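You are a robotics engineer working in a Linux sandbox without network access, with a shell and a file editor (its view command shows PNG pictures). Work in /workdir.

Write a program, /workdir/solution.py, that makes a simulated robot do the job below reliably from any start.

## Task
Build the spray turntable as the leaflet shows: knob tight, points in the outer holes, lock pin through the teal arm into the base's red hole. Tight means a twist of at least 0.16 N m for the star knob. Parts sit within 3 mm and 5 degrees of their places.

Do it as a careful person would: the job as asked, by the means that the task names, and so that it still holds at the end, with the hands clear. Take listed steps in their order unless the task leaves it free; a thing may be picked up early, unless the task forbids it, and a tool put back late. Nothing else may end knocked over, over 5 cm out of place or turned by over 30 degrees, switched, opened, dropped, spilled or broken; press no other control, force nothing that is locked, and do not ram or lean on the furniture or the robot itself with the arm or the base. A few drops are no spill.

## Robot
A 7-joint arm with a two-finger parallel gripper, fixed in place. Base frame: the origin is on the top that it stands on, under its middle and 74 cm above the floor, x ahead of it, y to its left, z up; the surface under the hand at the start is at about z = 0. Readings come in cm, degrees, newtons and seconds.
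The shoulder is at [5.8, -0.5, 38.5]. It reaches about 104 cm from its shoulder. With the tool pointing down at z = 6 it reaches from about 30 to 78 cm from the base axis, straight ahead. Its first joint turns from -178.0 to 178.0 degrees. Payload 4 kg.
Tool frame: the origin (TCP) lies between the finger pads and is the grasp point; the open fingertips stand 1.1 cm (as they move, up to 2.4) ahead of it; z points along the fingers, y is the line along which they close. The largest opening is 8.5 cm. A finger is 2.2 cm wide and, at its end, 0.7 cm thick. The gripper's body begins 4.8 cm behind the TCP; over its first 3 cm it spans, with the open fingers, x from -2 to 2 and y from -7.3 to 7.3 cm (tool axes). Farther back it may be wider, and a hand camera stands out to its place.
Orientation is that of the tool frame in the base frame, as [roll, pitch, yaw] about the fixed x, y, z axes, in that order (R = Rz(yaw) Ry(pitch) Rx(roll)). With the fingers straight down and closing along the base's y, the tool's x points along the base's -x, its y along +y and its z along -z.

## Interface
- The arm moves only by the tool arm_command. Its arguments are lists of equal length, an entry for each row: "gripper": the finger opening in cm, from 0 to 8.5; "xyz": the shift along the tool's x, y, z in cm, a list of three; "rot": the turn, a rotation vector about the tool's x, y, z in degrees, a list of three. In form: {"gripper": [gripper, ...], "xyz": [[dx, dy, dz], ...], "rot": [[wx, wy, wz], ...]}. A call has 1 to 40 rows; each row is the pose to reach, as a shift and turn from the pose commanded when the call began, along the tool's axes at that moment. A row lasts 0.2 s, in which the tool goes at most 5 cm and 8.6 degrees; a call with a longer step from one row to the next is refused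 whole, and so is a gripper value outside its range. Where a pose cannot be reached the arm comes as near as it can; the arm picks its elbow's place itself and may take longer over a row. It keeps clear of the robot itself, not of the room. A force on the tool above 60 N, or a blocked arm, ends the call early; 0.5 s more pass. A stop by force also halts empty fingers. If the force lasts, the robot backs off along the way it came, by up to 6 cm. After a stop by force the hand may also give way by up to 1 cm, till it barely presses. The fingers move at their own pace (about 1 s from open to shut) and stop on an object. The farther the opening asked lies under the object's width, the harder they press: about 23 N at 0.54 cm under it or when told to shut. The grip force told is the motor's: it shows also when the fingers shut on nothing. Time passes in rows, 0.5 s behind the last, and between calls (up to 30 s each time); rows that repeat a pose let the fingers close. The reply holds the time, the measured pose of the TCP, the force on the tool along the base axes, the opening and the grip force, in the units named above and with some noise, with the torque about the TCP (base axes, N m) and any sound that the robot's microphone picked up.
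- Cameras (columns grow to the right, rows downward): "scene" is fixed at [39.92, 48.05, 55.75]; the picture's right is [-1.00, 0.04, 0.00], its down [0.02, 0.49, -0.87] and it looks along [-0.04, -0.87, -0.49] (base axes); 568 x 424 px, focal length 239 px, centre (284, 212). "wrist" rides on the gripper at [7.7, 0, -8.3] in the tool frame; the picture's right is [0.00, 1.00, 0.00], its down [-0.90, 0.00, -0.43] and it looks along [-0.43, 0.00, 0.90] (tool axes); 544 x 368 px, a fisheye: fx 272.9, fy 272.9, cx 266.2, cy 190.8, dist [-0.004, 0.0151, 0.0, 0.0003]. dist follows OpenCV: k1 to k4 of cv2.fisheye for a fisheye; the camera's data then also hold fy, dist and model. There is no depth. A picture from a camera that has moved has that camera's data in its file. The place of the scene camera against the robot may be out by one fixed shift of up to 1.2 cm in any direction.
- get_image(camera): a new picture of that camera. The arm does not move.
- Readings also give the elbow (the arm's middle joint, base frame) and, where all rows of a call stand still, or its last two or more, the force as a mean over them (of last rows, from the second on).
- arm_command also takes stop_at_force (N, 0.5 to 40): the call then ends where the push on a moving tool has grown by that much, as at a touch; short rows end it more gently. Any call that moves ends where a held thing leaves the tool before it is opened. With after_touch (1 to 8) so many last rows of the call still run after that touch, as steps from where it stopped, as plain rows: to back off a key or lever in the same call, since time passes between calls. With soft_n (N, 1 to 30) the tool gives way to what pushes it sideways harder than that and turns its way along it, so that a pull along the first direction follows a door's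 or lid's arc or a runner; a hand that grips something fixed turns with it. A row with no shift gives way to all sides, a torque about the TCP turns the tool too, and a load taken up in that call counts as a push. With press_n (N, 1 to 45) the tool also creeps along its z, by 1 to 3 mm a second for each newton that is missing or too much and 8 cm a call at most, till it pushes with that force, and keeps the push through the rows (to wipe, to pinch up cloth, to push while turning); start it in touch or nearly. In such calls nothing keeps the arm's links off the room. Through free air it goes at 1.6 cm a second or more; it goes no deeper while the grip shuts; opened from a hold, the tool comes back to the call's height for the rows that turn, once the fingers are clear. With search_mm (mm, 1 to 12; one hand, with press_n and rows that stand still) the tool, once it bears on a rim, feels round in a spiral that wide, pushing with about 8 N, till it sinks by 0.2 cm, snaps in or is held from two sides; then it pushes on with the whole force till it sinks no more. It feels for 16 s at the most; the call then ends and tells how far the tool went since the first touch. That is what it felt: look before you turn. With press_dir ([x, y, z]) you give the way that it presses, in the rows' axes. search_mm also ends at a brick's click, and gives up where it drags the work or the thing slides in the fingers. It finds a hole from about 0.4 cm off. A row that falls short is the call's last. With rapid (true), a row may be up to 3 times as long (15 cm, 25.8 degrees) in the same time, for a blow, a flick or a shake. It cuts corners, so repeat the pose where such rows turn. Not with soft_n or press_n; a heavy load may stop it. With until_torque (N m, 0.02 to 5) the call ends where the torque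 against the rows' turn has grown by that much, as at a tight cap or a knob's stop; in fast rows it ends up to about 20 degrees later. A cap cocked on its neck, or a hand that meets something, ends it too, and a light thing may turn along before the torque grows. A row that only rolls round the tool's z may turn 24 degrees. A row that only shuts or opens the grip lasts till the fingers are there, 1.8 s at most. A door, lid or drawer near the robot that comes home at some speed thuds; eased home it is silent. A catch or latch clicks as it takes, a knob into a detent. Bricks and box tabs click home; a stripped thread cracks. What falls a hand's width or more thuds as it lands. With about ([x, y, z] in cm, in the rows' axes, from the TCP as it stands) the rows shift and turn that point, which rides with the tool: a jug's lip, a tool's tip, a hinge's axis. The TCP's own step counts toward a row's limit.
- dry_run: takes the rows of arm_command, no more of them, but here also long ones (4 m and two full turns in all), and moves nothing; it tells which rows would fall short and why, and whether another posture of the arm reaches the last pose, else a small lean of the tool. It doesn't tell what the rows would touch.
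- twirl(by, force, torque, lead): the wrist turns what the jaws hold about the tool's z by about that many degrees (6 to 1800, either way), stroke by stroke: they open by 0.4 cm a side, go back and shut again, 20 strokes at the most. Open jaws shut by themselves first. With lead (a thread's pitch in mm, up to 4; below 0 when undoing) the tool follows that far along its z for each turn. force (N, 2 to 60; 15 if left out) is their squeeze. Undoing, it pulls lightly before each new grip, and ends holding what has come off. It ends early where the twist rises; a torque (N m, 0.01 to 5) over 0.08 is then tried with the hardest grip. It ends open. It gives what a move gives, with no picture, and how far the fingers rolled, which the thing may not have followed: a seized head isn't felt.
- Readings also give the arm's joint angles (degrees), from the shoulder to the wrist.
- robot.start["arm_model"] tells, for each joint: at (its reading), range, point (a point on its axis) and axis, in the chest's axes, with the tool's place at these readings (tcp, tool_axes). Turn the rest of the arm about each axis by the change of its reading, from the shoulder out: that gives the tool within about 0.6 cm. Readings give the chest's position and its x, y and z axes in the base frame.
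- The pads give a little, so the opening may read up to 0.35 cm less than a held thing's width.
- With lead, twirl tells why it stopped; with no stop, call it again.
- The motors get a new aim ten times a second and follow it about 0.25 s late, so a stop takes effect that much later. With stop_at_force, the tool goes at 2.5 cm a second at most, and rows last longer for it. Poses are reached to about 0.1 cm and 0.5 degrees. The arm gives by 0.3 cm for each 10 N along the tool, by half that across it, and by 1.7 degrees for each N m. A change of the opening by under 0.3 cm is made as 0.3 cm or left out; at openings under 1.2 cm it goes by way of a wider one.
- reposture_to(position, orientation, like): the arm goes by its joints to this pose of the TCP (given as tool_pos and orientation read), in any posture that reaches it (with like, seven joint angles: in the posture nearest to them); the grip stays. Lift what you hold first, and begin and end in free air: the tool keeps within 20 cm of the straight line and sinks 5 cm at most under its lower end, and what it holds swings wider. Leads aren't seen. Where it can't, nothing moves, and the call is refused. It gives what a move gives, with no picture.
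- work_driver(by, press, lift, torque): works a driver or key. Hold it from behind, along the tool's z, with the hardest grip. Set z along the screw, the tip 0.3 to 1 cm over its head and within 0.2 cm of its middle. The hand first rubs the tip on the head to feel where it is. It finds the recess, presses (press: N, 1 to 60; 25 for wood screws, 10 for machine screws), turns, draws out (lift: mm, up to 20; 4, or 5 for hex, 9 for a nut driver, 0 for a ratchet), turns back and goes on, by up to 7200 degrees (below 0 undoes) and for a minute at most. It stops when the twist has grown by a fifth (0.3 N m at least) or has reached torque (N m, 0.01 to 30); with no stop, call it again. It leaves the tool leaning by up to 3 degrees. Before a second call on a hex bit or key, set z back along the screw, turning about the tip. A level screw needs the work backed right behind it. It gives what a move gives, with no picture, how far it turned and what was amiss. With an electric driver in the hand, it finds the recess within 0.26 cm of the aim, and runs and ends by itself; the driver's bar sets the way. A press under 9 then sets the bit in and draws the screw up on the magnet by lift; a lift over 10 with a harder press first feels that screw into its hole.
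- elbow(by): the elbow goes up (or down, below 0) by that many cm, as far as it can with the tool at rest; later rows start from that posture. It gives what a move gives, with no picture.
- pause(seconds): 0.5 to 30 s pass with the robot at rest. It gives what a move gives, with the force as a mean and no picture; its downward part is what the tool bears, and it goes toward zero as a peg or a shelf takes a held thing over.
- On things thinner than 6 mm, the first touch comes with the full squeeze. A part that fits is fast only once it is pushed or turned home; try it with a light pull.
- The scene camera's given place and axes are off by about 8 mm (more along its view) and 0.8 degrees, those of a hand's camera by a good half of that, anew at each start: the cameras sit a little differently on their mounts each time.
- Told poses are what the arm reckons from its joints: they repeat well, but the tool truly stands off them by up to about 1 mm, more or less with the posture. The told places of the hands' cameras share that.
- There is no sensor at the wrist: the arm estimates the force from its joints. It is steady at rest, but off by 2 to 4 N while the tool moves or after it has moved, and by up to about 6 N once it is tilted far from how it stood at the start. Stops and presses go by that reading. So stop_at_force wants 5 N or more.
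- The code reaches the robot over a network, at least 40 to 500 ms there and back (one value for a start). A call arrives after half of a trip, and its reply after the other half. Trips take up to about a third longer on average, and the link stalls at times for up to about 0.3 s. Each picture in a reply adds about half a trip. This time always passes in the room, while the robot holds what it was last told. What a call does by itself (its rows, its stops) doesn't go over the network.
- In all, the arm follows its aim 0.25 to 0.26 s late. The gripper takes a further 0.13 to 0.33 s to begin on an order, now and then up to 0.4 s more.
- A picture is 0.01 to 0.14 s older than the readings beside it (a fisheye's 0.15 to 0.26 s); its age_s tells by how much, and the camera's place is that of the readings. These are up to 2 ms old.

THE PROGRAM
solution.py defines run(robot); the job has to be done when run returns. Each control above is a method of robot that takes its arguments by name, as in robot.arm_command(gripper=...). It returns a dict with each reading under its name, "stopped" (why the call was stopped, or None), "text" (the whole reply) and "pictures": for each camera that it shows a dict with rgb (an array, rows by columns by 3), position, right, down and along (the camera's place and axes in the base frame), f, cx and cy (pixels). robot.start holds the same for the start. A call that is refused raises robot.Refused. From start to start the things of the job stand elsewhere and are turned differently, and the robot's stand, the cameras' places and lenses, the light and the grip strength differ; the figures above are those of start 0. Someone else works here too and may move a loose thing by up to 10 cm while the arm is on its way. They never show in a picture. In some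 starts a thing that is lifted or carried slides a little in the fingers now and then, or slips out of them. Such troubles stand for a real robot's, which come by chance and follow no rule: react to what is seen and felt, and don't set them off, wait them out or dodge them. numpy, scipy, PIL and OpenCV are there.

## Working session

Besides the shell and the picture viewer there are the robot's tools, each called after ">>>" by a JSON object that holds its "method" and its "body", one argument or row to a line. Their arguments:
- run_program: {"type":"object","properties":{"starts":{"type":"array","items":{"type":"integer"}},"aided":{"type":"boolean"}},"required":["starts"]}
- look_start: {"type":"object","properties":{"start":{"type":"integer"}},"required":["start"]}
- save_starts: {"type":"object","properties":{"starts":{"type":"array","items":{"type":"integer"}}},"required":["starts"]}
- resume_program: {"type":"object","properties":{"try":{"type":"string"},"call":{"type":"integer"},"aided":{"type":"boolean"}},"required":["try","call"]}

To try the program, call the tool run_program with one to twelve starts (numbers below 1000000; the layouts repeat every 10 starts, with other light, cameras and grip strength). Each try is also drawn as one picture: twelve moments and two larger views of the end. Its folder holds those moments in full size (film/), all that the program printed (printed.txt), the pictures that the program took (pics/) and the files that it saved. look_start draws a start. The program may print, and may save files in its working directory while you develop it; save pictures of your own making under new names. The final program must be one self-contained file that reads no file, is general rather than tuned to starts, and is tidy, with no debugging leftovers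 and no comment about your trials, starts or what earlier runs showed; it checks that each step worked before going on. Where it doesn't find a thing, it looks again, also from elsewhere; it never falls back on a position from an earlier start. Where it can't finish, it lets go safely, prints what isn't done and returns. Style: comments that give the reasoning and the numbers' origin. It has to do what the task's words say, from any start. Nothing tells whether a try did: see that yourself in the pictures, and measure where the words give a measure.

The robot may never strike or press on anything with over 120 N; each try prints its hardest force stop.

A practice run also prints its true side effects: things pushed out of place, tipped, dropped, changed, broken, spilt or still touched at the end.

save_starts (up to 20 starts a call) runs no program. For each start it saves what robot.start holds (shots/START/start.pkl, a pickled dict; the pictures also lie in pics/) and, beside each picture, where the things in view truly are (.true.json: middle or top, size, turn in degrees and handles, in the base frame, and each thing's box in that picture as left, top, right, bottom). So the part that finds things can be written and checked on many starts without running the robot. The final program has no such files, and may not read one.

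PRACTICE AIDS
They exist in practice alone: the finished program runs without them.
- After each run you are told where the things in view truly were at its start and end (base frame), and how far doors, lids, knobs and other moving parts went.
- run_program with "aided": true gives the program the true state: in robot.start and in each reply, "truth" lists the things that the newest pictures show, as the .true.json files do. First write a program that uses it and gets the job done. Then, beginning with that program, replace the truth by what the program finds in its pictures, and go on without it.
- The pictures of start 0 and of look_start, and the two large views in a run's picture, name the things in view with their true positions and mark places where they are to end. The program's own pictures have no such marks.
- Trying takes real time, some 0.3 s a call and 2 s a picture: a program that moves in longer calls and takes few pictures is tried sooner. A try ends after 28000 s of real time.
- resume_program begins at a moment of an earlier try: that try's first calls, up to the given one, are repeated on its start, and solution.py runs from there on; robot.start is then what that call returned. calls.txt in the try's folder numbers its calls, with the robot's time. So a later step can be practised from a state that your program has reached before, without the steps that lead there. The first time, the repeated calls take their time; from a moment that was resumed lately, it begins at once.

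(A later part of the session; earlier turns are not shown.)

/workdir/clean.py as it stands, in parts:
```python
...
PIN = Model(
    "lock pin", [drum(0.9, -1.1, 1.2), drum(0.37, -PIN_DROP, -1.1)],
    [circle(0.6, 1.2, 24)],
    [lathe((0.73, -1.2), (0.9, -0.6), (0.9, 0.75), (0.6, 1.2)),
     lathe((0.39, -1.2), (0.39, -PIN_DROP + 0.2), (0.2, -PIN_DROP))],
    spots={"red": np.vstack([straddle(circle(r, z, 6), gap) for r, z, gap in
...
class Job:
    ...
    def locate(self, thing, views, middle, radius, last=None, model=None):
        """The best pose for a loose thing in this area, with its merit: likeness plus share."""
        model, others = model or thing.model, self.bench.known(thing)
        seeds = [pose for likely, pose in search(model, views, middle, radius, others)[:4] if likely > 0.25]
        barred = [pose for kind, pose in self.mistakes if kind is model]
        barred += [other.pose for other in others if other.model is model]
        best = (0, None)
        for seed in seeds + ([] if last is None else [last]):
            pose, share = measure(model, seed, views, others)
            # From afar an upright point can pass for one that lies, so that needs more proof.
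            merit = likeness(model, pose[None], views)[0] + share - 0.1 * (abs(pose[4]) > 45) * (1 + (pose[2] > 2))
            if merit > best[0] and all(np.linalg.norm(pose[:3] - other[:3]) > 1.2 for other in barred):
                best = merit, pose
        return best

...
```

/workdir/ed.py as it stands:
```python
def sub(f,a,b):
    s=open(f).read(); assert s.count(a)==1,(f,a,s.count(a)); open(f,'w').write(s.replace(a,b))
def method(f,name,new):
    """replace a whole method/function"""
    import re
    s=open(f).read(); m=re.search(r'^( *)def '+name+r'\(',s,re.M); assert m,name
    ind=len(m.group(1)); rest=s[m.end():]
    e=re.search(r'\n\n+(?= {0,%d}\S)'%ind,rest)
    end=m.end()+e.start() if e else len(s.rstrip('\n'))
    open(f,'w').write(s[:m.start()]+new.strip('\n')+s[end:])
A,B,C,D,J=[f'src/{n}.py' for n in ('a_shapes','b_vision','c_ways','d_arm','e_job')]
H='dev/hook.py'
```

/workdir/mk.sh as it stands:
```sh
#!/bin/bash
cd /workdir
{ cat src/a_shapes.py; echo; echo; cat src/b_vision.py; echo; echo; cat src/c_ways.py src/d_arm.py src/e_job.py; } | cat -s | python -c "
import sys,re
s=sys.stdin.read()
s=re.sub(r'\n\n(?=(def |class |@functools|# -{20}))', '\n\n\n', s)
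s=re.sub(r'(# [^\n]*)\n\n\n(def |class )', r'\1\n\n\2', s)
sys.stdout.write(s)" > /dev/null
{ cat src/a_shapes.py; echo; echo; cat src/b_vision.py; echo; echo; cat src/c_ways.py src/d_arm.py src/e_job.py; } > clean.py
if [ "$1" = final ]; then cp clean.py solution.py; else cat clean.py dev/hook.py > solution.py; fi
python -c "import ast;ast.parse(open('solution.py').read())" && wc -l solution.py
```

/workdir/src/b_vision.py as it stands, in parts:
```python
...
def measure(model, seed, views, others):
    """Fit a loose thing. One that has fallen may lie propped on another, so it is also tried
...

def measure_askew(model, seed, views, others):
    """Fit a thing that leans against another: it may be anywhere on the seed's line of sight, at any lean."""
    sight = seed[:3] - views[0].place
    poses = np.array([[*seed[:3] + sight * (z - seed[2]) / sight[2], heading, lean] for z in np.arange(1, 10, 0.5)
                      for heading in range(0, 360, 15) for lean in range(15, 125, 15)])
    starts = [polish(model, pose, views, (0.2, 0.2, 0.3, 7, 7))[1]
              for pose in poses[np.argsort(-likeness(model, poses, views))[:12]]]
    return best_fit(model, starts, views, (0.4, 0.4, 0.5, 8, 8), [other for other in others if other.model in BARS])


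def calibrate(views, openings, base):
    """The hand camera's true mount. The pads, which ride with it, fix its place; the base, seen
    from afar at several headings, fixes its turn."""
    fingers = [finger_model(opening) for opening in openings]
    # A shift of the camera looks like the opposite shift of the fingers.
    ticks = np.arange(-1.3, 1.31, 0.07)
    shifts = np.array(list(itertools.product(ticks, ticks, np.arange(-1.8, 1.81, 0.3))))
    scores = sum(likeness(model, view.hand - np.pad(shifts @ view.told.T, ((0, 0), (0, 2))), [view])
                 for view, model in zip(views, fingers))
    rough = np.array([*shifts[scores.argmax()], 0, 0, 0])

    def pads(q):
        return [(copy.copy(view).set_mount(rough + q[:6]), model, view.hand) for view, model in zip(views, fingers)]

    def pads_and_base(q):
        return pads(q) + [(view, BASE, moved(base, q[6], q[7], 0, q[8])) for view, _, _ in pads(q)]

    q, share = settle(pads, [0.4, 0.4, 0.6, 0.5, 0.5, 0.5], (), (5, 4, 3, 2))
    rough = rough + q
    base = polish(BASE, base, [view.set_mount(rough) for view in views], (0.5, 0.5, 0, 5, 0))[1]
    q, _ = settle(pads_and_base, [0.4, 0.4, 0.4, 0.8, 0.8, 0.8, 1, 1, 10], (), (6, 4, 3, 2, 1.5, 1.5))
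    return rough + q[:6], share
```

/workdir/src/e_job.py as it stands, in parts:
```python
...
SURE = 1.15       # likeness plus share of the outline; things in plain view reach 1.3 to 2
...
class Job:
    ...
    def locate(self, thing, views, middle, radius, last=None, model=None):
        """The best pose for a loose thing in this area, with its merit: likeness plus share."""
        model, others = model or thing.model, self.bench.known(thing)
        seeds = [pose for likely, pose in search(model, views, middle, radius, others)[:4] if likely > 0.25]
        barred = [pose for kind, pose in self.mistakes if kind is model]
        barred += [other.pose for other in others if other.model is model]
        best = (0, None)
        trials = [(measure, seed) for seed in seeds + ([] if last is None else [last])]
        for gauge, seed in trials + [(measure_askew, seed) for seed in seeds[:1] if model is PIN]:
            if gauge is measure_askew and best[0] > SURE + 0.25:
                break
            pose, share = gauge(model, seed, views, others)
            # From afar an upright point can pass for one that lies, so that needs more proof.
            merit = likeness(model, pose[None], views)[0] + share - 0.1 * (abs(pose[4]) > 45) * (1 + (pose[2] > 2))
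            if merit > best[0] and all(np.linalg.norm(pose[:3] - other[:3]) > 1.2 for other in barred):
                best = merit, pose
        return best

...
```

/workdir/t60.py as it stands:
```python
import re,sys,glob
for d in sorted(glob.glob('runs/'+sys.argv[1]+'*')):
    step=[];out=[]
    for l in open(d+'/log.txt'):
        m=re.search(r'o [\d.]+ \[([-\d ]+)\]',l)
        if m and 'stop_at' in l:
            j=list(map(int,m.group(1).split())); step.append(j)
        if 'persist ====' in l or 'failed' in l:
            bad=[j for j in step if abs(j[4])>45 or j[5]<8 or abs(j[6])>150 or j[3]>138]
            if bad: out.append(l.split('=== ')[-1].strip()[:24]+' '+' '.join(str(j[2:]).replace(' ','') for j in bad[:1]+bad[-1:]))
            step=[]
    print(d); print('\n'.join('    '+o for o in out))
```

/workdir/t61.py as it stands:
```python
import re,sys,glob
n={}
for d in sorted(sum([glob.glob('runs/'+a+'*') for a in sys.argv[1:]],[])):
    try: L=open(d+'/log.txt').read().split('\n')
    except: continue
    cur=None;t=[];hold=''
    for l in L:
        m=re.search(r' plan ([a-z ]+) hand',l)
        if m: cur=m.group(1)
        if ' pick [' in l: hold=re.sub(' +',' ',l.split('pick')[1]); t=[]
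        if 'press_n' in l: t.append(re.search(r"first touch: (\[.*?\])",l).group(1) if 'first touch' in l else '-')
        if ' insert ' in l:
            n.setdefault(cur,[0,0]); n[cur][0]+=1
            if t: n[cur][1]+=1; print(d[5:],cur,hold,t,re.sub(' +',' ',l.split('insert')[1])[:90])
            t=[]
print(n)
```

```bash
cd /workdir; cat > e12.py <<'E'
from ed import *
s=open(B).read(); a=s.index('def measure_askew'); b=s.index('def calibrate('); open(B,'w').write(s[:a]+s[b:])
sub(J,'''        trials = [(measure, seed) for seed in seeds + ([] if last is None else [last])]
        for gauge, seed in trials + [(measure_askew, seed) for seed in seeds[:1] if model is PIN]:
            if gauge is measure_askew and best[0] > SURE + 0.25:
                break
            pose, share = gauge(model, seed, views, others)
''','''        for seed in seeds + ([] if last is None else [last]):
            pose, share = measure(model, seed, views, others)
''')
E
python e12.py; ./mk.sh; for f in runs/031_*; do echo $f $(grep -c "SETBACK" $f/log.txt) $(grep -c "insert False" $f/log.txt) $(grep -c "straighten False" $f/log.txt) $(grep -c "sits .* False" $f/log.txt) $(grep -c " dry " $f/log.txt) $(grep -c REFUSED $f/log.txt); done; python t61.py 031 | grep -e wooden -e teal | cut -c1-200; python t60.py 031 | tail -20; grep -h "sits .* False" runs/031_*[013-9]/log.txt | cut -c1-120
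```

```text
1833 solution.py
runs/031_start200 0 1 1 1 0 0
runs/031_start201 0 0 0 1 135 0
runs/031_start202 10 1 0 4 0 0
runs/031_start203 0 0 0 1 0 0
runs/031_start204 0 0 0 1 0 0
runs/031_start205 0 0 0 3 0 0
runs/031_start206 0 0 0 0 0 0
runs/031_start207 0 0 0 1 0 0
runs/031_start208 0 1 0 1 0 0
runs/031_start209 0 0 0 1 0 0
runs/031_start211 0 0 0 1 36 0
runs/031_start217 0 1 0 1 0 0
031_start200 wooden arm  [-3.56 -0. -2.84 -0. 15. ] o3.99  ['[0.24, 0.01, -0.16]']  True [ 0.34 0.03 0.23 -362.87 -1.95] hand [ 55.1 -8.8 7.23 403.96 -14.95] 
031_start200 wooden arm  [-3.56 -0. -2.84 -0. 15. ] o3.99  ['[-0.17, 0.22, -0.08]', '[-0.08, -0.38, 0.39]', '[0.24, 0.51, -0.49]']  False [ -0.06 0.33 0.25 -356.23 -4.59] hand [ 54.96 -9.15 7.28 401.6
031_start200 wooden arm  [-3.56 -0. -2.84 -0. 15. ] o3.99  ['[0.08, 0.17, -0.53]', '[-0.07, 0.06, -0.88]']  True [ 0.05 0.2 -0.05 -358.42 -0.3 ] hand [ 54.39 -9.3 7.18 405.4 6.4 ] 
031_start201 wooden arm  [-3.82 0. -5.4 -0. 39.8 ] o4.0 (2s) ['[-0.13, -0.12, -1.56]']  True [ -0.1 -0.1 -0.03 -360.52 -2.63] hand [ 38.7 35.6 7.12 417.45 -39.77] 
031_start203 wooden arm  [-3.19 -0. -3.47 0. 24.93] o3.99  ['[0.09, -0.02, -0.04]', '[-0.1, 0.0, -0.86]']  True [ -0.02 -0.02 -0.05 -360.08 -0.12] hand [ 47.85 -15.67 7.2 302.53 -24.98] 
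031_start205 wooden arm  [ 4.01 -0. -1.56 -0. 0.4 ] o4.0  ['[-0.08, 0.03, -1.35]']  True [ -0.02 0.03 -0.05 -359.42 0.31] hand [ 41.26 -5.88 7. 374.62 -0.11] 
031_start206 wooden arm  [ 4.02 0. -1.55 0. 0.1 ] o4.0  ['[0.05, 0.06, -0.91]']  True [ 0.01 0.05 -0.01 -360.85 -0.23] hand [ 48.94 -3.39 7.15 297.96 3.23] 
031_start208 wooden arm  [ 3.31 -0. -3.18 0. -19.9 ] o4.0  ['[-0.28, 0.36, -0.05]', '[-0.15, -0.49, -0.05]', '[0.21, 0.39, 0.19]']  False [ -0.23 0.17 0.5 -363.93 1.42] hand [ 41.89 -5.57 7.26 408.93 
031_start211 wooden arm  [-6.45 0. -3.39 -0. 14.8 ] o4.0  ['[-0.13, 0.09, -0.11]']  True [ -0.22 0.05 -0.08 -358.79 -1.23] hand [ 39.06 36. 7.03 416.59 -14.77] 
031_start217 wooden arm  [-3. 0. -3.8 -0. 29.9] o4.0  ['[-0.06, 0.23, -0.82]', '[0.06, 0.06, -0.02]', '[0.01, 0.08, 0.0]']  False [ 0.05 0.35 0.65 -356.34 -3.32] hand [ 51.56 -3.13 7.24 354.53 -29.88]
{'bearing race': [24, 1], 'roller cage': [12, 0], 'teal arm': [12, 0], 'wooden arm': [18, 10], 'nylon washer': [12, 0], 'star knob': [12, 0], 'lock pin': [13, 2], 'painting point': [44, 5]}
    roller cage elbow 2 (2s) [0,122,18,2,-23] [0,122,18,2,-23]
    wooden arm elbow 4 [-7,138,-29,1,5] [-7,138,-29,1,5]
    lock pin elbow 2 [-1,133,6,7,-8] [-1,133,6,7,-8]
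    painting point 1 elbow 3 [0,134,-16,-1,-11] [0,134,-16,-1,-11]
    painting point 3 elbow 1 [0,135,-1,-2,-6] [0,135,-1,-2,-6]
    painting point 4 elbow 1 [0,140,-2,1,7] [0,140,-2,1,7]
runs/031_start211
    roller cage elbow 6 [0,122,4,3,-4] [0,122,4,3,-4]
    upper bearing race elbow [1,128,1,-9,-2] [1,128,1,-9,-2]
    wooden arm elbow 12 (13s [-15,132,-9,3,132] [3,132,-78,15,20]
    painting point 2 elbow 5 [-4,128,29,6,7] [-4,128,29,6,7]
    painting point 3 elbow 3 [-2,126,17,7,-20] [-2,126,17,7,-20]
    painting point 4 elbow 4 [0,140,11,0,-5] [0,140,11,0,-5]
runs/031_start217
    roller cage elbow 4 [1,128,12,-9,-8] [1,128,12,-9,-8]
    upper bearing race elbow [-6,130,-11,-12,17] [-6,130,-11,-12,17]
    wooden arm elbow 9 [-16,137,-86,9,35] [-16,137,-86,9,35]
    painting point 1 elbow 1 [10,130,-70,-73,-39] [10,130,-70,-73,-39]
    painting point 3 elbow 7 [3,126,-15,7,13] [3,126,-15,7,13]
    painting point 4 elbow 5 [-2,143,-22,-3,26] [-2,143,-22,-3,26]
  92 c56 sits roller cage False share 0.92 [ 0.09 -0.05  0.34 -0.    0.  ] 
 728 c527 sits painting point False share 0.87 [-0.06  0.   -0.61  0.   -0.  ] 
 798 c357 sits painting point False share 0.00 [0. 0. 0. 0. 0.] 
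 692 c346 sits painting point False share 0.89 [ 0.06 -0.05 -0.52  0.    0.  ] 
  99 c54 sits roller cage False share 0.80 [ 0.12  0.01  0.34  0.   -0.  ] 
 778 c378 sits painting point False share 0.83 [-0.09  0.   -0.83  0.   -0.  ] 
 791 c383 sits painting point False share 0.00 [0. 0. 0. 0. 0.] 
 874 c396 sits painting point False share 0.92 [ 0.01  0.01 -0.35  0.    0.  ] 
 897 c435 sits painting point False share 0.00 [0. 0. 0. 0. 0.] 
 637 c354 sits painting point False share 0.85 [ 0.02 -0.04 -0.33  0.    0.  ] 
 716 c428 sits painting point False share 1.00 [-0.02  0.05 -0.6  -0.    0.  ] 
 795 c380 sits painting point False share 1.00 [-0.01 -0.03 -0.65  0.   -0.  ] 
```

>>> {"method": "run_program", "body": {
  "starts": [202,212,213,214,215,216,218,219,220,221,222,227],
  "aided": true
}}

```text
start 202: the program ran to its end; ended at 802 s after 391 calls; force stops 0; side effects: none; picture: runs/033_start202/film.png
truly, at the start (base frame, cm): turntable base middle [28.6, 41.0, 4.1], turned 13.0 degrees; bearing race middle [47.7, 6.6, 1.8], turned 56.0 degrees; roller cage middle [41.7, 10.6, 1.9], turned 56.0 degrees; bearing race middle [52.2, 13.3, 1.8], turned 56.0 degrees; lower cross arm middle [29.7, 9.6, 0.9], turned 88.0 degrees; upper cross arm middle [24.4, 75.2, 0.9], turned 92.0 degrees; nylon washer middle [46.2, 17.3, 1.8], turned 56.0 degrees; lock pin middle [34.5, 67.4, 4.4], turned 105.0 degrees; painting point middle [43.2, 58.4, 3.7], turned 105.0 degrees; painting point middle [37.4, 56.8, 3.7], turned 105.0 degrees; painting point middle [41.7, 63.7, 3.7], turned 105.0 degrees; painting point middle [35.9, 62.1, 3.7], turned 105.0 degrees; star knob middle [40.3, 69.0, 3.8], turned 105.0 degrees; leaflet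 middle [5.0, 44.3, 13.3], turned 94.0 degrees
truly, at the end (base frame, cm): turntable base middle [28.6, 41.0, 4.1], turned 13.0 degrees; lower cross arm middle [28.6, 41.0, 5.4], turned -168.0 degrees; upper cross arm middle [28.6, 41.0, 5.4], turned 102.0 degrees; lock pin middle [34.0, 42.1, 4.5], turned 91.0 degrees; painting point middle [43.3, 44.1, 7.5], turned 90.0 degrees; painting point middle [31.7, 26.3, 7.5], turned 90.0 degrees; painting point middle [13.9, 37.8, 7.5], turned 89.0 degrees; painting point middle [25.5, 55.7, 7.5], turned 120.0 degrees; star knob middle [28.6, 41.0, 8.2], turned 77.0 degrees; leaflet middle [1.8, 44.0, 13.3], turned 94.0 degrees; point block middle [38.8, 62.8, 1.2], turned 105.0 degrees
The turntable is built.
real 1421

start 212: the program ran to its end; ended at 723 s after 388 calls; force stops 0; side effects: none; picture: runs/033_start212/film.png
truly, at the start (base frame, cm): turntable base middle [28.6, 41.0, 4.1], turned 13.0 degrees; bearing race middle [47.7, 6.6, 1.8], turned 56.0 degrees; roller cage middle [41.7, 10.6, 1.9], turned 56.0 degrees; bearing race middle [52.2, 13.3, 1.8], turned 56.0 degrees; lower cross arm middle [29.7, 9.6, 0.9], turned 88.0 degrees; upper cross arm middle [24.4, 75.2, 0.9], turned 92.0 degrees; nylon washer middle [46.2, 17.3, 1.8], turned 56.0 degrees; lock pin middle [34.5, 67.4, 4.4], turned 105.0 degrees; painting point middle [43.2, 58.4, 3.7], turned 105.0 degrees; painting point middle [37.4, 56.8, 3.7], turned 105.0 degrees; painting point middle [41.7, 63.7, 3.7], turned 105.0 degrees; painting point middle [35.9, 62.1, 3.7], turned 105.0 degrees; star knob middle [40.3, 69.0, 3.8], turned 105.0 degrees; leaflet middle [5.0, 44.3, 13.3], turned 94.0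 degrees; point block middle [38.8, 62.9, 1.2], turned 105.0 degrees
truly, at the end (base frame, cm): turntable base middle [28.5, 41.0, 4.1], turned 13.0 degrees; lower cross arm middle [28.5, 41.0, 5.4], turned -167.0 degrees; upper cross arm middle [28.5, 41.0, 5.4], turned 103.0 degrees; nylon washer middle [28.5, 41.0, 6.5], turned 146.0 degrees; lock pin middle [33.9, 42.2, 4.5], turned 90.0 degrees; painting point middle [43.1, 44.5, 7.5], turned 93.0 degrees; painting point middle [32.0, 26.4, 7.5], turned 90.0 degrees; painting point middle [13.9, 37.5, 7.5], turned 90.0 degrees; painting point middle [25.0, 55.6, 7.5], turned 124.0 degrees; star knob middle [28.5, 41.0, 8.2], turned 93.0 degrees; leaflet middle [1.8, 44.4, 13.3], turned 92.0 degrees; point block middle [38.7, 62.8, 1.2], turned 105.0 degrees
The turntable is built.
real 1357

start 213: the program ran to its end; ended at 729 s after 369 calls; force stops 0; side effects: none; picture: runs/033_start213/film.png
truly, at the start (base frame, cm): turntable base middle [45.5, -12.0, 4.1], turned -147.0 degrees; bearing race middle [80.0, -33.8, 1.8], turned 142.0 degrees; roller cage middle [75.5, -39.4, 1.9], turned 142.0 degrees; bearing race middle [73.7, -28.8, 1.8], turned 142.0 degrees; lower cross arm middle [59.6, -39.7, 0.9], turned 139.0 degrees; upper cross arm middle [22.0, 5.1, 0.9], turned 117.0 degrees; nylon washer middle [69.2, -34.5, 1.8], turned 142.0 degrees; lock pin middle [34.1, 26.2, 4.4], turned 112.0 degrees; painting point middle [43.8, 18.2, 3.7], turned 112.0 degrees; painting point middle [38.2, 16.0, 3.7], turned 112.0 degrees; painting point middle [41.7, 23.3, 3.7], turned 112.0 degrees; painting point middle [36.2, 21.1, 3.7], turned 112.0 degrees; star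 knob middle [39.7, 28.4, 3.8], turned 112.0 degrees; leaflet middle [28.2, -32.3, 13.3], turned 140.0 degrees; bearing board middle [74.6, -34.1, 0.8], turned 142.0 degrees
truly, at the end (base frame, cm): turntable base middle [45.5, -12.0, 4.1], turned -147.0 degrees; lower cross arm middle [45.6, -12.0, 5.4], turned -146.0 degrees; upper cross arm middle [45.5, -12.0, 5.4], turned 124.0 degrees; nylon washer middle [45.5, -12.0, 6.5], turned 83.0 degrees; lock pin middle [41.0, -15.0, 4.5], turned 67.0 degrees; painting point middle [53.9, -24.5, 7.5], turned 23.0 degrees; painting point middle [37.2, 0.4, 7.5], turned 53.0 degrees; painting point middle [33.1, -20.3, 7.5], turned 52.0 degrees; painting point middle [58.0, -3.7, 7.5], turned 81.0 degrees; star knob middle [45.5, -12.0, 8.2], turned 15.0 degrees; leaflet middle [28.2, -32.3, 13.3], turned 140.0 degrees
The turntable is built.
real 1453

start 214: the program ran to its end; ended at 687 s after 347 calls; force stops 0; side effects: none; picture: runs/033_start214/film.png
truly, at the start (base frame, cm): turntable base middle [44.1, 15.0, 4.1], turned -131.0 degrees; bearing race middle [40.2, -13.9, 1.8], turned 48.0 degrees; roller cage middle [34.8, -9.2, 1.9], turned 48.0 degrees; bearing race middle [45.5, -8.0, 1.8], turned 48.0 degrees; lower cross arm middle [15.6, -7.5, 0.9], turned -127.0 degrees; upper cross arm middle [58.2, 45.0, 0.9], turned 33.0 degrees; nylon washer middle [40.1, -3.2, 1.8], turned 48.0 degrees; lock pin middle [66.2, 37.5, 4.4], turned 66.0 degrees; painting point middle [67.3, 25.0, 3.7], turned 66.0 degrees; painting point middle [61.8, 27.4, 3.7], turned 66.0 degrees; painting point middle [69.5, 30.1, 3.7], turned 66.0 degrees; painting point middle [64.0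, 32.5, 3.7], turned 66.0 degrees; star knob middle [71.7, 35.1, 3.8], turned 66.0 degrees; point block middle [66.7, 31.3, 1.2], turned 66.0 degrees; leaflet middle [30.9, 51.4, 13.3], turned 66.0 degrees
truly, at the end (base frame, cm): turntable base middle [44.1, 15.0, 4.1], turned -130.0 degrees; lower cross arm middle [44.1, 15.0, 5.4], turned -131.0 degrees; upper cross arm middle [44.1, 15.1, 5.4], turned -41.0 degrees; nylon washer middle [44.1, 15.1, 6.5], turned 109.0 degrees; lock pin middle [40.6, 10.9, 4.5], turned 48.0 degrees; painting point middle [32.8, 24.9, 7.5], turned 96.0 degrees; painting point middle [54.0, 26.4, 7.5], turned 67.0 degrees; painting point middle [34.3, 3.7, 7.5], turned 36.0 degrees; painting point middle [55.4, 5.2, 7.5], turned 34.0 degrees; star knob middle [44.1, 15.0, 8.2], turned 47.0 degrees; bearing board middle [40.2, -8.6, 0.8], turned 48.0 degrees; point block middle [66.6, 31.2, 1.2], turned 66.0 degrees
The turntable is built.
real 1367

start 215: the program ran to its end; ended at 772 s after 379 calls; force stops 0; side effects: none; picture: runs/033_start215/film.png
truly, at the start (base frame, cm): turntable base middle [45.0, -4.8, 4.1], turned -75.0 degrees; bearing race middle [84.2, -14.8, 1.8], turned 138.0 degrees; roller cage middle [79.4, -20.1, 1.9], turned 138.0 degrees; bearing race middle [78.3, -9.4, 1.8], turned 138.0 degrees; lower cross arm middle [71.1, -28.0, 0.9], turned -47.0 degrees; upper cross arm middle [23.3, 17.5, 0.9], turned 122.0 degrees; nylon washer middle [73.5, -14.8, 1.8], turned 138.0 degrees; lock pin middle [36.8, 26.9, 4.4], turned 170.0 degrees; painting point middle [48.7, 31.0, 3.7], turned 170.0 degrees; painting point middle [47.7, 25.1, 3.7], turned 170.0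 degrees; painting point middle [24.6, 38.9, 2.8], turned 155.0 degrees; painting point middle [42.3, 26.0, 3.7], turned 170.0 degrees; star knob middle [37.9, 32.8, 3.8], turned 170.0 degrees; leaflet middle [28.4, -24.1, 13.3], turned 137.0 degrees
truly, at the end (base frame, cm): turntable base middle [45.0, -4.8, 4.1], turned -75.0 degrees; lower cross arm middle [45.1, -4.8, 5.4], turned -75.0 degrees; upper cross arm middle [45.1, -4.8, 5.4], turned -165.0 degrees; nylon washer middle [45.1, -4.8, 6.5], turned 93.0 degrees; lock pin middle [46.5, -10.1, 4.5], turned 79.0 degrees; painting point middle [30.6, -8.7, 7.5], turned 125.0 degrees; painting point middle [59.5, -0.9, 7.5], turned 141.0 degrees; painting point middle [41.2, 9.7, 7.5], turned 107.0 degrees; painting point middle [49.0, -19.3, 7.5], turned 110.0 degrees; star knob middle [45.0, -4.8, 8.2], turned 91.0 degrees; leaflet middle [28.4, -24.1, 13.3], turned 137.0 degrees
The turntable is built.
real 1419

start 216: the program ran to its end; ended at 779 s after 355 calls; force stops 0; side effects: none; picture: runs/033_start216/film.png
truly, at the start (base frame, cm): turntable base middle [50.8, -7.0, 4.1], turned 28.0 degrees; bearing race middle [81.5, -14.2, 1.8], turned 131.0 degrees; roller cage middle [76.0, -18.9, 1.9], turned 131.0 degrees; bearing race middle [76.3, -8.1, 1.8], turned 131.0 degrees; lower cross arm middle [67.2, -34.3, 0.9], turned 145.0 degrees; upper cross arm middle [27.6, 15.2, 0.9], turned 136.0 degrees; nylon washer middle [70.8, -12.8, 1.8], turned 131.0 degrees; lock pin middle [39.2, 23.2, 4.4], turned 110.0 degrees; painting point middle [48.6, 14.9, 3.7], turned 110.0 degrees; painting point middle [42.9, 12.9, 3.7], turned 110.0 degrees; painting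 point middle [46.7, 20.1, 3.7], turned 110.0 degrees; painting point middle [41.0, 18.1, 3.7], turned 110.0 degrees; star knob middle [44.8, 25.3, 3.8], turned 110.0 degrees; point block middle [43.9, 19.1, 1.2], turned 110.0 degrees; bearing board middle [76.2, -13.5, 0.8], turned 131.0 degrees; leaflet middle [30.3, -32.0, 13.3], turned 130.0 degrees
truly, at the end (base frame, cm): turntable base middle [50.8, -7.0, 4.1], turned 28.0 degrees; lower cross arm middle [50.8, -7.0, 5.4], turned -152.0 degrees; upper cross arm middle [50.8, -7.0, 5.4], turned 119.0 degrees; nylon washer middle [50.9, -7.0, 6.5], turned 70.0 degrees; lock pin middle [55.7, -4.5, 4.5], turned 80.0 degrees; painting point middle [43.6, 6.1, 7.5], turned 139.0 degrees; painting point middle [64.0, 0.1, 7.5], turned 50.0 degrees; painting point middle [57.9, -20.2, 7.5], turned 64.0 degrees; painting point middle [37.6, -14.1, 7.5], turned 49.0 degrees; star knob middle [50.8, -7.0, 8.2], turned 18.0 degrees; leaflet middle [30.3, -32.0, 13.3], turned 130.0 degrees; point block middle [43.8, 19.1, 1.2], turned 110.0 degrees; bearing board middle [76.2, -13.5, 0.8], turned 131.0 degrees
The turntable is built.
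real 1500

start 218: the program ran to its end; ended at 856 s after 381 calls; force stops 0; side effects: none; picture: runs/033_start218/film.png
truly, at the start (base frame, cm): turntable base middle [44.7, -2.4, 4.1], turned -41.0 degrees; bearing race middle [83.7, -19.6, 1.8], turned 159.0 degrees; roller cage middle [81.1, -26.3, 1.9], turned 159.0 degrees; bearing race middle [76.2, -16.7, 1.8], turned 159.0 degrees; lower cross arm middle [65.7, -31.0, 0.9], turned 139.0 degrees; upper cross arm middle [20.8, 15.2, 0.9], turned 141.0 degrees; nylon washer middle [73.6, -23.4, 1.8], turned 159.0 degrees; lock pin middle [39.0, 28.0, 4.4], turned 126.0 degrees; painting point middle [50.4, 22.6, 3.7], turned 126.0 degrees; painting point middle [45.5, 19.1, 3.7], turned 126.0 degrees; painting point middle [47.1, 27.0, 3.7], turned 126.0 degrees; painting point middle [42.3, 23.5, 3.7], turned 126.0 degrees; star knob middle [43.9, 31.5, 3.8], turned 126.0 degrees; leaflet middle [36.6, -30.2, 13.3], turned 148.0 degrees; point block middle [44.7, 25.3, 1.2], turned 126.0 degrees; bearing board middle [78.6, -21.5, 0.8], turned 159.0 degrees
truly, at the end (base frame, cm): turntable base middle [44.6, -2.4, 4.1], turned -41.0 degrees; lower cross arm middle [44.6, -2.4, 5.4], turned 139.0 degrees; upper cross arm middle [44.7, -2.4, 5.4], turned 49.0 degrees; nylon washer middle [44.7, -2.4, 6.5], turned -116.0 degrees; lock pin middle [48.8, -6.0, 4.5], turned 64.0 degrees; painting point middle [34.8, -13.7, 7.5], turned 96.0 degrees; painting point middle [55.9, -12.2, 7.5], turned 111.0 degrees; painting point middle [33.3, 7.5, 7.5], turned 110.0 degrees; painting point middle [54.4, 9.0, 7.5], turned 111.0 degrees; star knob middle [44.6, -2.4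, 8.2], turned 152.0 degrees; leaflet middle [36.6, -30.2, 13.3], turned 148.0 degrees; point block middle [44.7, 25.3, 1.2], turned 126.0 degrees
The turntable is built.
real 1553

start 219: the program ran to its end; ended at 769 s after 463 calls; force stops 0; side effects: none; picture: runs/033_start219/film.png
truly, at the start (base frame, cm): turntable base middle [44.3, -18.0, 4.1], turned 53.0 degrees; bearing race middle [74.4, -22.2, 1.8], turned 171.0 degrees; roller cage middle [73.3, -29.3, 1.9], turned 171.0 degrees; bearing race middle [66.5, -21.0, 1.8], turned 171.0 degrees; lower cross arm middle [56.8, -46.5, 0.9], turned 127.0 degrees; upper cross arm middle [23.0, 1.2, 0.9], turned 140.0 degrees; nylon washer middle [65.4, -28.1, 1.8], turned 171.0 degrees; lock pin middle [32.0, 16.6, 4.4], turned 109.0 degrees; painting point middle [41.3, 8.1, 3.7], turned 109.0 degrees; painting point middle [35.6, 6.2, 3.7], turned 109.0 degrees; painting point middle [39.5, 13.3, 3.7], turned 109.0 degrees; painting point middle [33.8, 11.4, 3.7], turned 109.0 degrees; star knob middle [37.7, 18.5, 3.8], turned 109.0 degrees; leaflet middle [21.9, -37.6, 13.3], turned 136.0 degrees; bearing board middle [69.9, -25.1, 0.8], turned 171.0 degrees
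truly, at the end (base frame, cm): turntable base middle [44.3, -18.0, 4.1], turned 53.0 degrees; lower cross arm middle [44.3, -17.9, 5.4], turned -127.0 degrees; upper cross arm middle [44.3, -18.0, 5.4], turned 143.0 degrees; lock pin middle [47.6, -13.6, 4.5], turned 93.0 degrees; painting point middle [56.3, -26.9, 7.5], turned 93.0 degrees; painting point middle [35.4, -30.0, 7.5], turned 79.0 degrees; painting point middle [32.3, -8.9, 7.5], turned 79.0 degrees; painting point middle [53.3, -5.9, 7.5], turned 94.0 degrees; star knob middle [44.3, -18.0, 8.2], turned 1.0 degrees; leaflet middle [21.9, -37.6, 13.3], turned 136.0 degrees; bearing board middle [69.9, -25.1, 0.8], turned 171.0 degrees
lock pin: the lock pin doesn't go in
The turntable is built.
real 1559

start 220: the program ran to its end; ended at 749 s after 411 calls; force stops 0; side effects: none; picture: runs/033_start220/film.png
truly, at the start (base frame, cm): turntable base middle [51.9, -11.7, 4.1], turned -46.0 degrees; bearing race middle [80.2, -18.6, 1.8], turned 170.0 degrees; roller cage middle [78.9, -25.7, 1.9], turned 170.0 degrees; bearing race middle [72.3, -17.1, 1.8], turned 170.0 degrees; lower cross arm middle [63.8, -45.0, 0.9], turned 131.0 degrees; upper cross arm middle [22.6, 0.9, 0.9], turned 132.0 degrees; nylon washer middle [71.0, -24.2, 1.8], turned 170.0 degrees; lock pin middle [35.2, 8.0, 4.4], turned 150.0 degrees; painting point middle [47.8, 7.6, 3.7], turned 150.0 degrees; painting point middle [44.8, 2.4, 3.7], turned 150.0 degrees; painting point middle [43.0, 10.4, 3.7], turned 150.0 degrees; painting point middle [40.0, 5.2, 3.7], turned 150.0 degrees; star knob middle [38.2, 13.1, 3.8], turned 150.0 degrees; leaflet middle [26.7, -35.9, 13.3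], turned 123.0 degrees
truly, at the end (base frame, cm): turntable base middle [51.9, -11.7, 4.1], turned -46.0 degrees; lower cross arm middle [51.9, -11.7, 5.4], turned 134.0 degrees; upper cross arm middle [51.9, -11.7, 5.4], turned -136.0 degrees; nylon washer middle [51.9, -11.7, 6.5], turned -147.0 degrees; lock pin middle [55.7, -15.6, 4.5], turned 120.0 degrees; painting point middle [62.7, -1.2, 7.5], turned 135.0 degrees; painting point middle [41.5, -0.8, 7.5], turned 120.0 degrees; painting point middle [62.3, -22.5, 7.5], turned 108.0 degrees; painting point middle [41.1, -22.1, 7.5], turned 50.0 degrees; star knob middle [51.9, -11.7, 8.2], turned 138.0 degrees; point block middle [41.4, 7.8, 1.2], turned 150.0 degrees; bearing board middle [74.9, -21.1, 0.8], turned 172.0 degrees; leaflet middle [26.7, -35.9, 13.3], turned 123.0 degrees
teal arm: stopped in row 5: the held thing left the tool; the commanded pose is now the measured one
  the teal arm has left the fingers
painting point 4: stopped in row 5: the held thing left the tool; the commanded pose is now the measured one
  the painting point has left the fingers
The turntable is built.
real 1419

start 221: the program ran to its end; ended at 766 s after 461 calls; force stops 0; side effects: none; picture: runs/033_start221/film.png
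truly, at the start (base frame, cm): turntable base middle [35.0, 30.0, 4.1], turned 147.0 degrees; bearing race middle [66.2, 47.7, 1.8], turned -169.0 degrees; roller cage middle [67.6, 40.6, 1.9], turned -169.0 degrees; bearing race middle [58.4, 46.2, 1.8], turned -169.0 degrees; lower cross arm middle [67.6, 27.1, 0.9], turned 171.0 degrees; upper cross arm middle [5.0, 26.5, 0.9], turned -180.0 degrees; nylon washer middle [59.7, 39.1, 1.8], turned -169.0 degrees; lock pin middle [-1.8, 34.8, 4.4], turned 173.0 degrees; painting point middle [17.6, 42.9, 2.8], turned 73.0 degrees; painting point middle [9.2, 33.6, 3.7], turned 173.0 degrees; painting point middle [4.4, 40.1, 3.7], turned 173.0 degrees; painting point middle [3.7, 34.2, 3.7], turned 173.0 degrees; star knob middle [-1.1, 40.8, 3.8], turned 173.0 degrees; leaflet middle [41.4, 2.3, 13.3], turned 172.0 degrees
truly, at the end (base frame, cm): turntable base middle [35.0, 30.0, 4.1], turned 147.0 degrees; lower cross arm middle [35.1, 30.0, 5.4], turned 147.0 degrees; upper cross arm middle [35.1, 30.0, 5.4], turned -122.0 degrees; nylon washer middle [35.0, 30.0, 6.5], turned 120.0 degrees; lock pin middle [30.4, 33.0, 4.5], turned 173.0 degrees; painting point middle [47.7, 21.9, 7.5], turned -3.0 degrees; painting point middle [43.1, 42.7, 7.5], turned 100.0 degrees; painting point middle [27.0, 17.3, 7.5], turned 125.0 degrees; painting point middle [22.5, 38.1, 7.5], turned 142.0 degrees; star knob middle [35.0, 30.0, 8.2], turned 54.0 degrees; leaflet middle [41.4, 2.3, 13.3], turned 172.0 degrees
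The turntable is built.
real 1522

start 222: the program ran to its end; ended at 758 s after 400 calls; force stops 0; side effects: none; picture: runs/033_start222/film.png
truly, at the start (base frame, cm): turntable base middle [28.6, 41.0, 4.1], turned 13.0 degrees; bearing race middle [47.7, 6.6, 1.8], turned 56.0 degrees; roller cage middle [41.7, 10.6, 1.9], turned 56.0 degrees; bearing race middle [52.2, 13.3, 1.8], turned 56.0 degrees; lower cross arm middle [29.7, 9.6, 0.9], turned 88.0 degrees; upper cross arm middle [24.4, 75.2, 0.9], turned 92.0 degrees; nylon washer middle [46.2, 17.3, 1.8], turned 56.0 degrees; lock pin middle [34.5, 67.4, 4.4], turned 105.0 degrees; painting point middle [43.2, 58.4, 3.7], turned 105.0 degrees; painting point middle [37.4, 56.8, 3.7], turned 105.0 degrees; painting point middle [41.7, 63.7, 3.7], turned 105.0 degrees; painting point middle [35.9, 62.1, 3.7], turned 105.0 degrees; star knob middle [40.3, 69.0, 3.8], turned 105.0 degrees; bearing board middle [47.0, 11.9, 0.8], turned 56.0 degrees
truly, at the end (base frame, cm): turntable base middle [28.6, 41.0, 4.1], turned 13.0 degrees; lower cross arm middle [28.5, 41.0, 5.4], turned -167.0 degrees; upper cross arm middle [28.6, 41.0, 5.4], turned 103.0 degrees; nylon washer middle [28.6, 41.0, 6.5], turned 147.0 degrees; lock pin middle [33.9, 42.2, 4.5], turned 91.0 degrees; painting point middle [43.2, 44.3, 7.5], turned 90.0 degrees; painting point middle [31.9, 26.3, 7.5], turned 90.0 degrees; painting point middle [13.9, 37.6, 7.5], turned 90.0 degrees; painting point middle [25.3, 55.6, 7.5], turned 120.0 degrees; star knob middle [28.6, 41.0, 8.2], turned 92.0 degrees; leaflet middle [1.8, 44.1, 13.3], turned 93.0 degrees; point block middle [38.7, 62.8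, 1.2], turned 105.0 degrees
The turntable is built.
real 1465

start 227: the program ran to its end; ended at 818 s after 447 calls; force stops 0; side effects: none; picture: runs/033_start227/film.png
truly, at the start (base frame, cm): turntable base middle [46.9, -2.6, 4.1], turned 84.0 degrees; bearing race middle [79.7, -9.0, 1.8], turned 172.0 degrees; roller cage middle [78.7, -16.1, 1.9], turned 172.0 degrees; bearing race middle [71.8, -7.9, 1.8], turned 172.0 degrees; lower cross arm middle [64.8, -28.1, 0.9], turned 122.0 degrees; upper cross arm middle [19.1, 18.0, 0.9], turned 132.0 degrees; nylon washer middle [70.8, -15.1, 1.8], turned 172.0 degrees; lock pin middle [30.6, 21.2, 4.4], turned 154.0 degrees; painting point middle [46.8, 31.3, 1.1], turned -86.0 degrees; painting point middle [40.4, 16.4, 3.7], turned 154.0 degrees; painting point middle [38.1, 24.2, 3.7], turned 154.0 degrees; painting point middle [35.5, 18.8, 3.7], turned 154.0 degrees; star knob middle [33.2, 26.6, 3.8], turned 154.0 degrees; leaflet middle [26.6, -22.8, 13.3], turned 121.0 degrees
truly, at the end (base frame, cm): turntable base middle [46.9, -2.6, 4.1], turned 84.0 degrees; lower cross arm middle [46.9, -2.6, 5.4], turned -96.0 degrees; upper cross arm middle [46.9, -2.6, 5.4], turned 174.0 degrees; nylon washer middle [46.9, -2.6, 6.5], turned -105.0 degrees; lock pin middle [47.5, 2.8, 4.5], turned 132.0 degrees; painting point middle [48.5, 12.2, 7.5], turned -27.0 degrees; painting point middle [61.8, -4.3, 7.5], turned 124.0 degrees; painting point middle [32.0, -1.0, 7.5], turned 124.0 degrees; painting point middle [45.2, -17.6, 7.5], turned 94.0 degrees; star knob middle [46.9, -2.6, 8.2], turned 152.0 degrees; leaflet middle [26.6, -22.8, 13.3], turned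 121.0 degrees; point block middle [36.8, 21.5, 1.2], turned 154.0 degrees
nylon washer: stopped in row 6: the held thing left the tool; the commanded pose is now the measured one
  the nylon washer has left the fingers
The turntable is built.
real 1613
```

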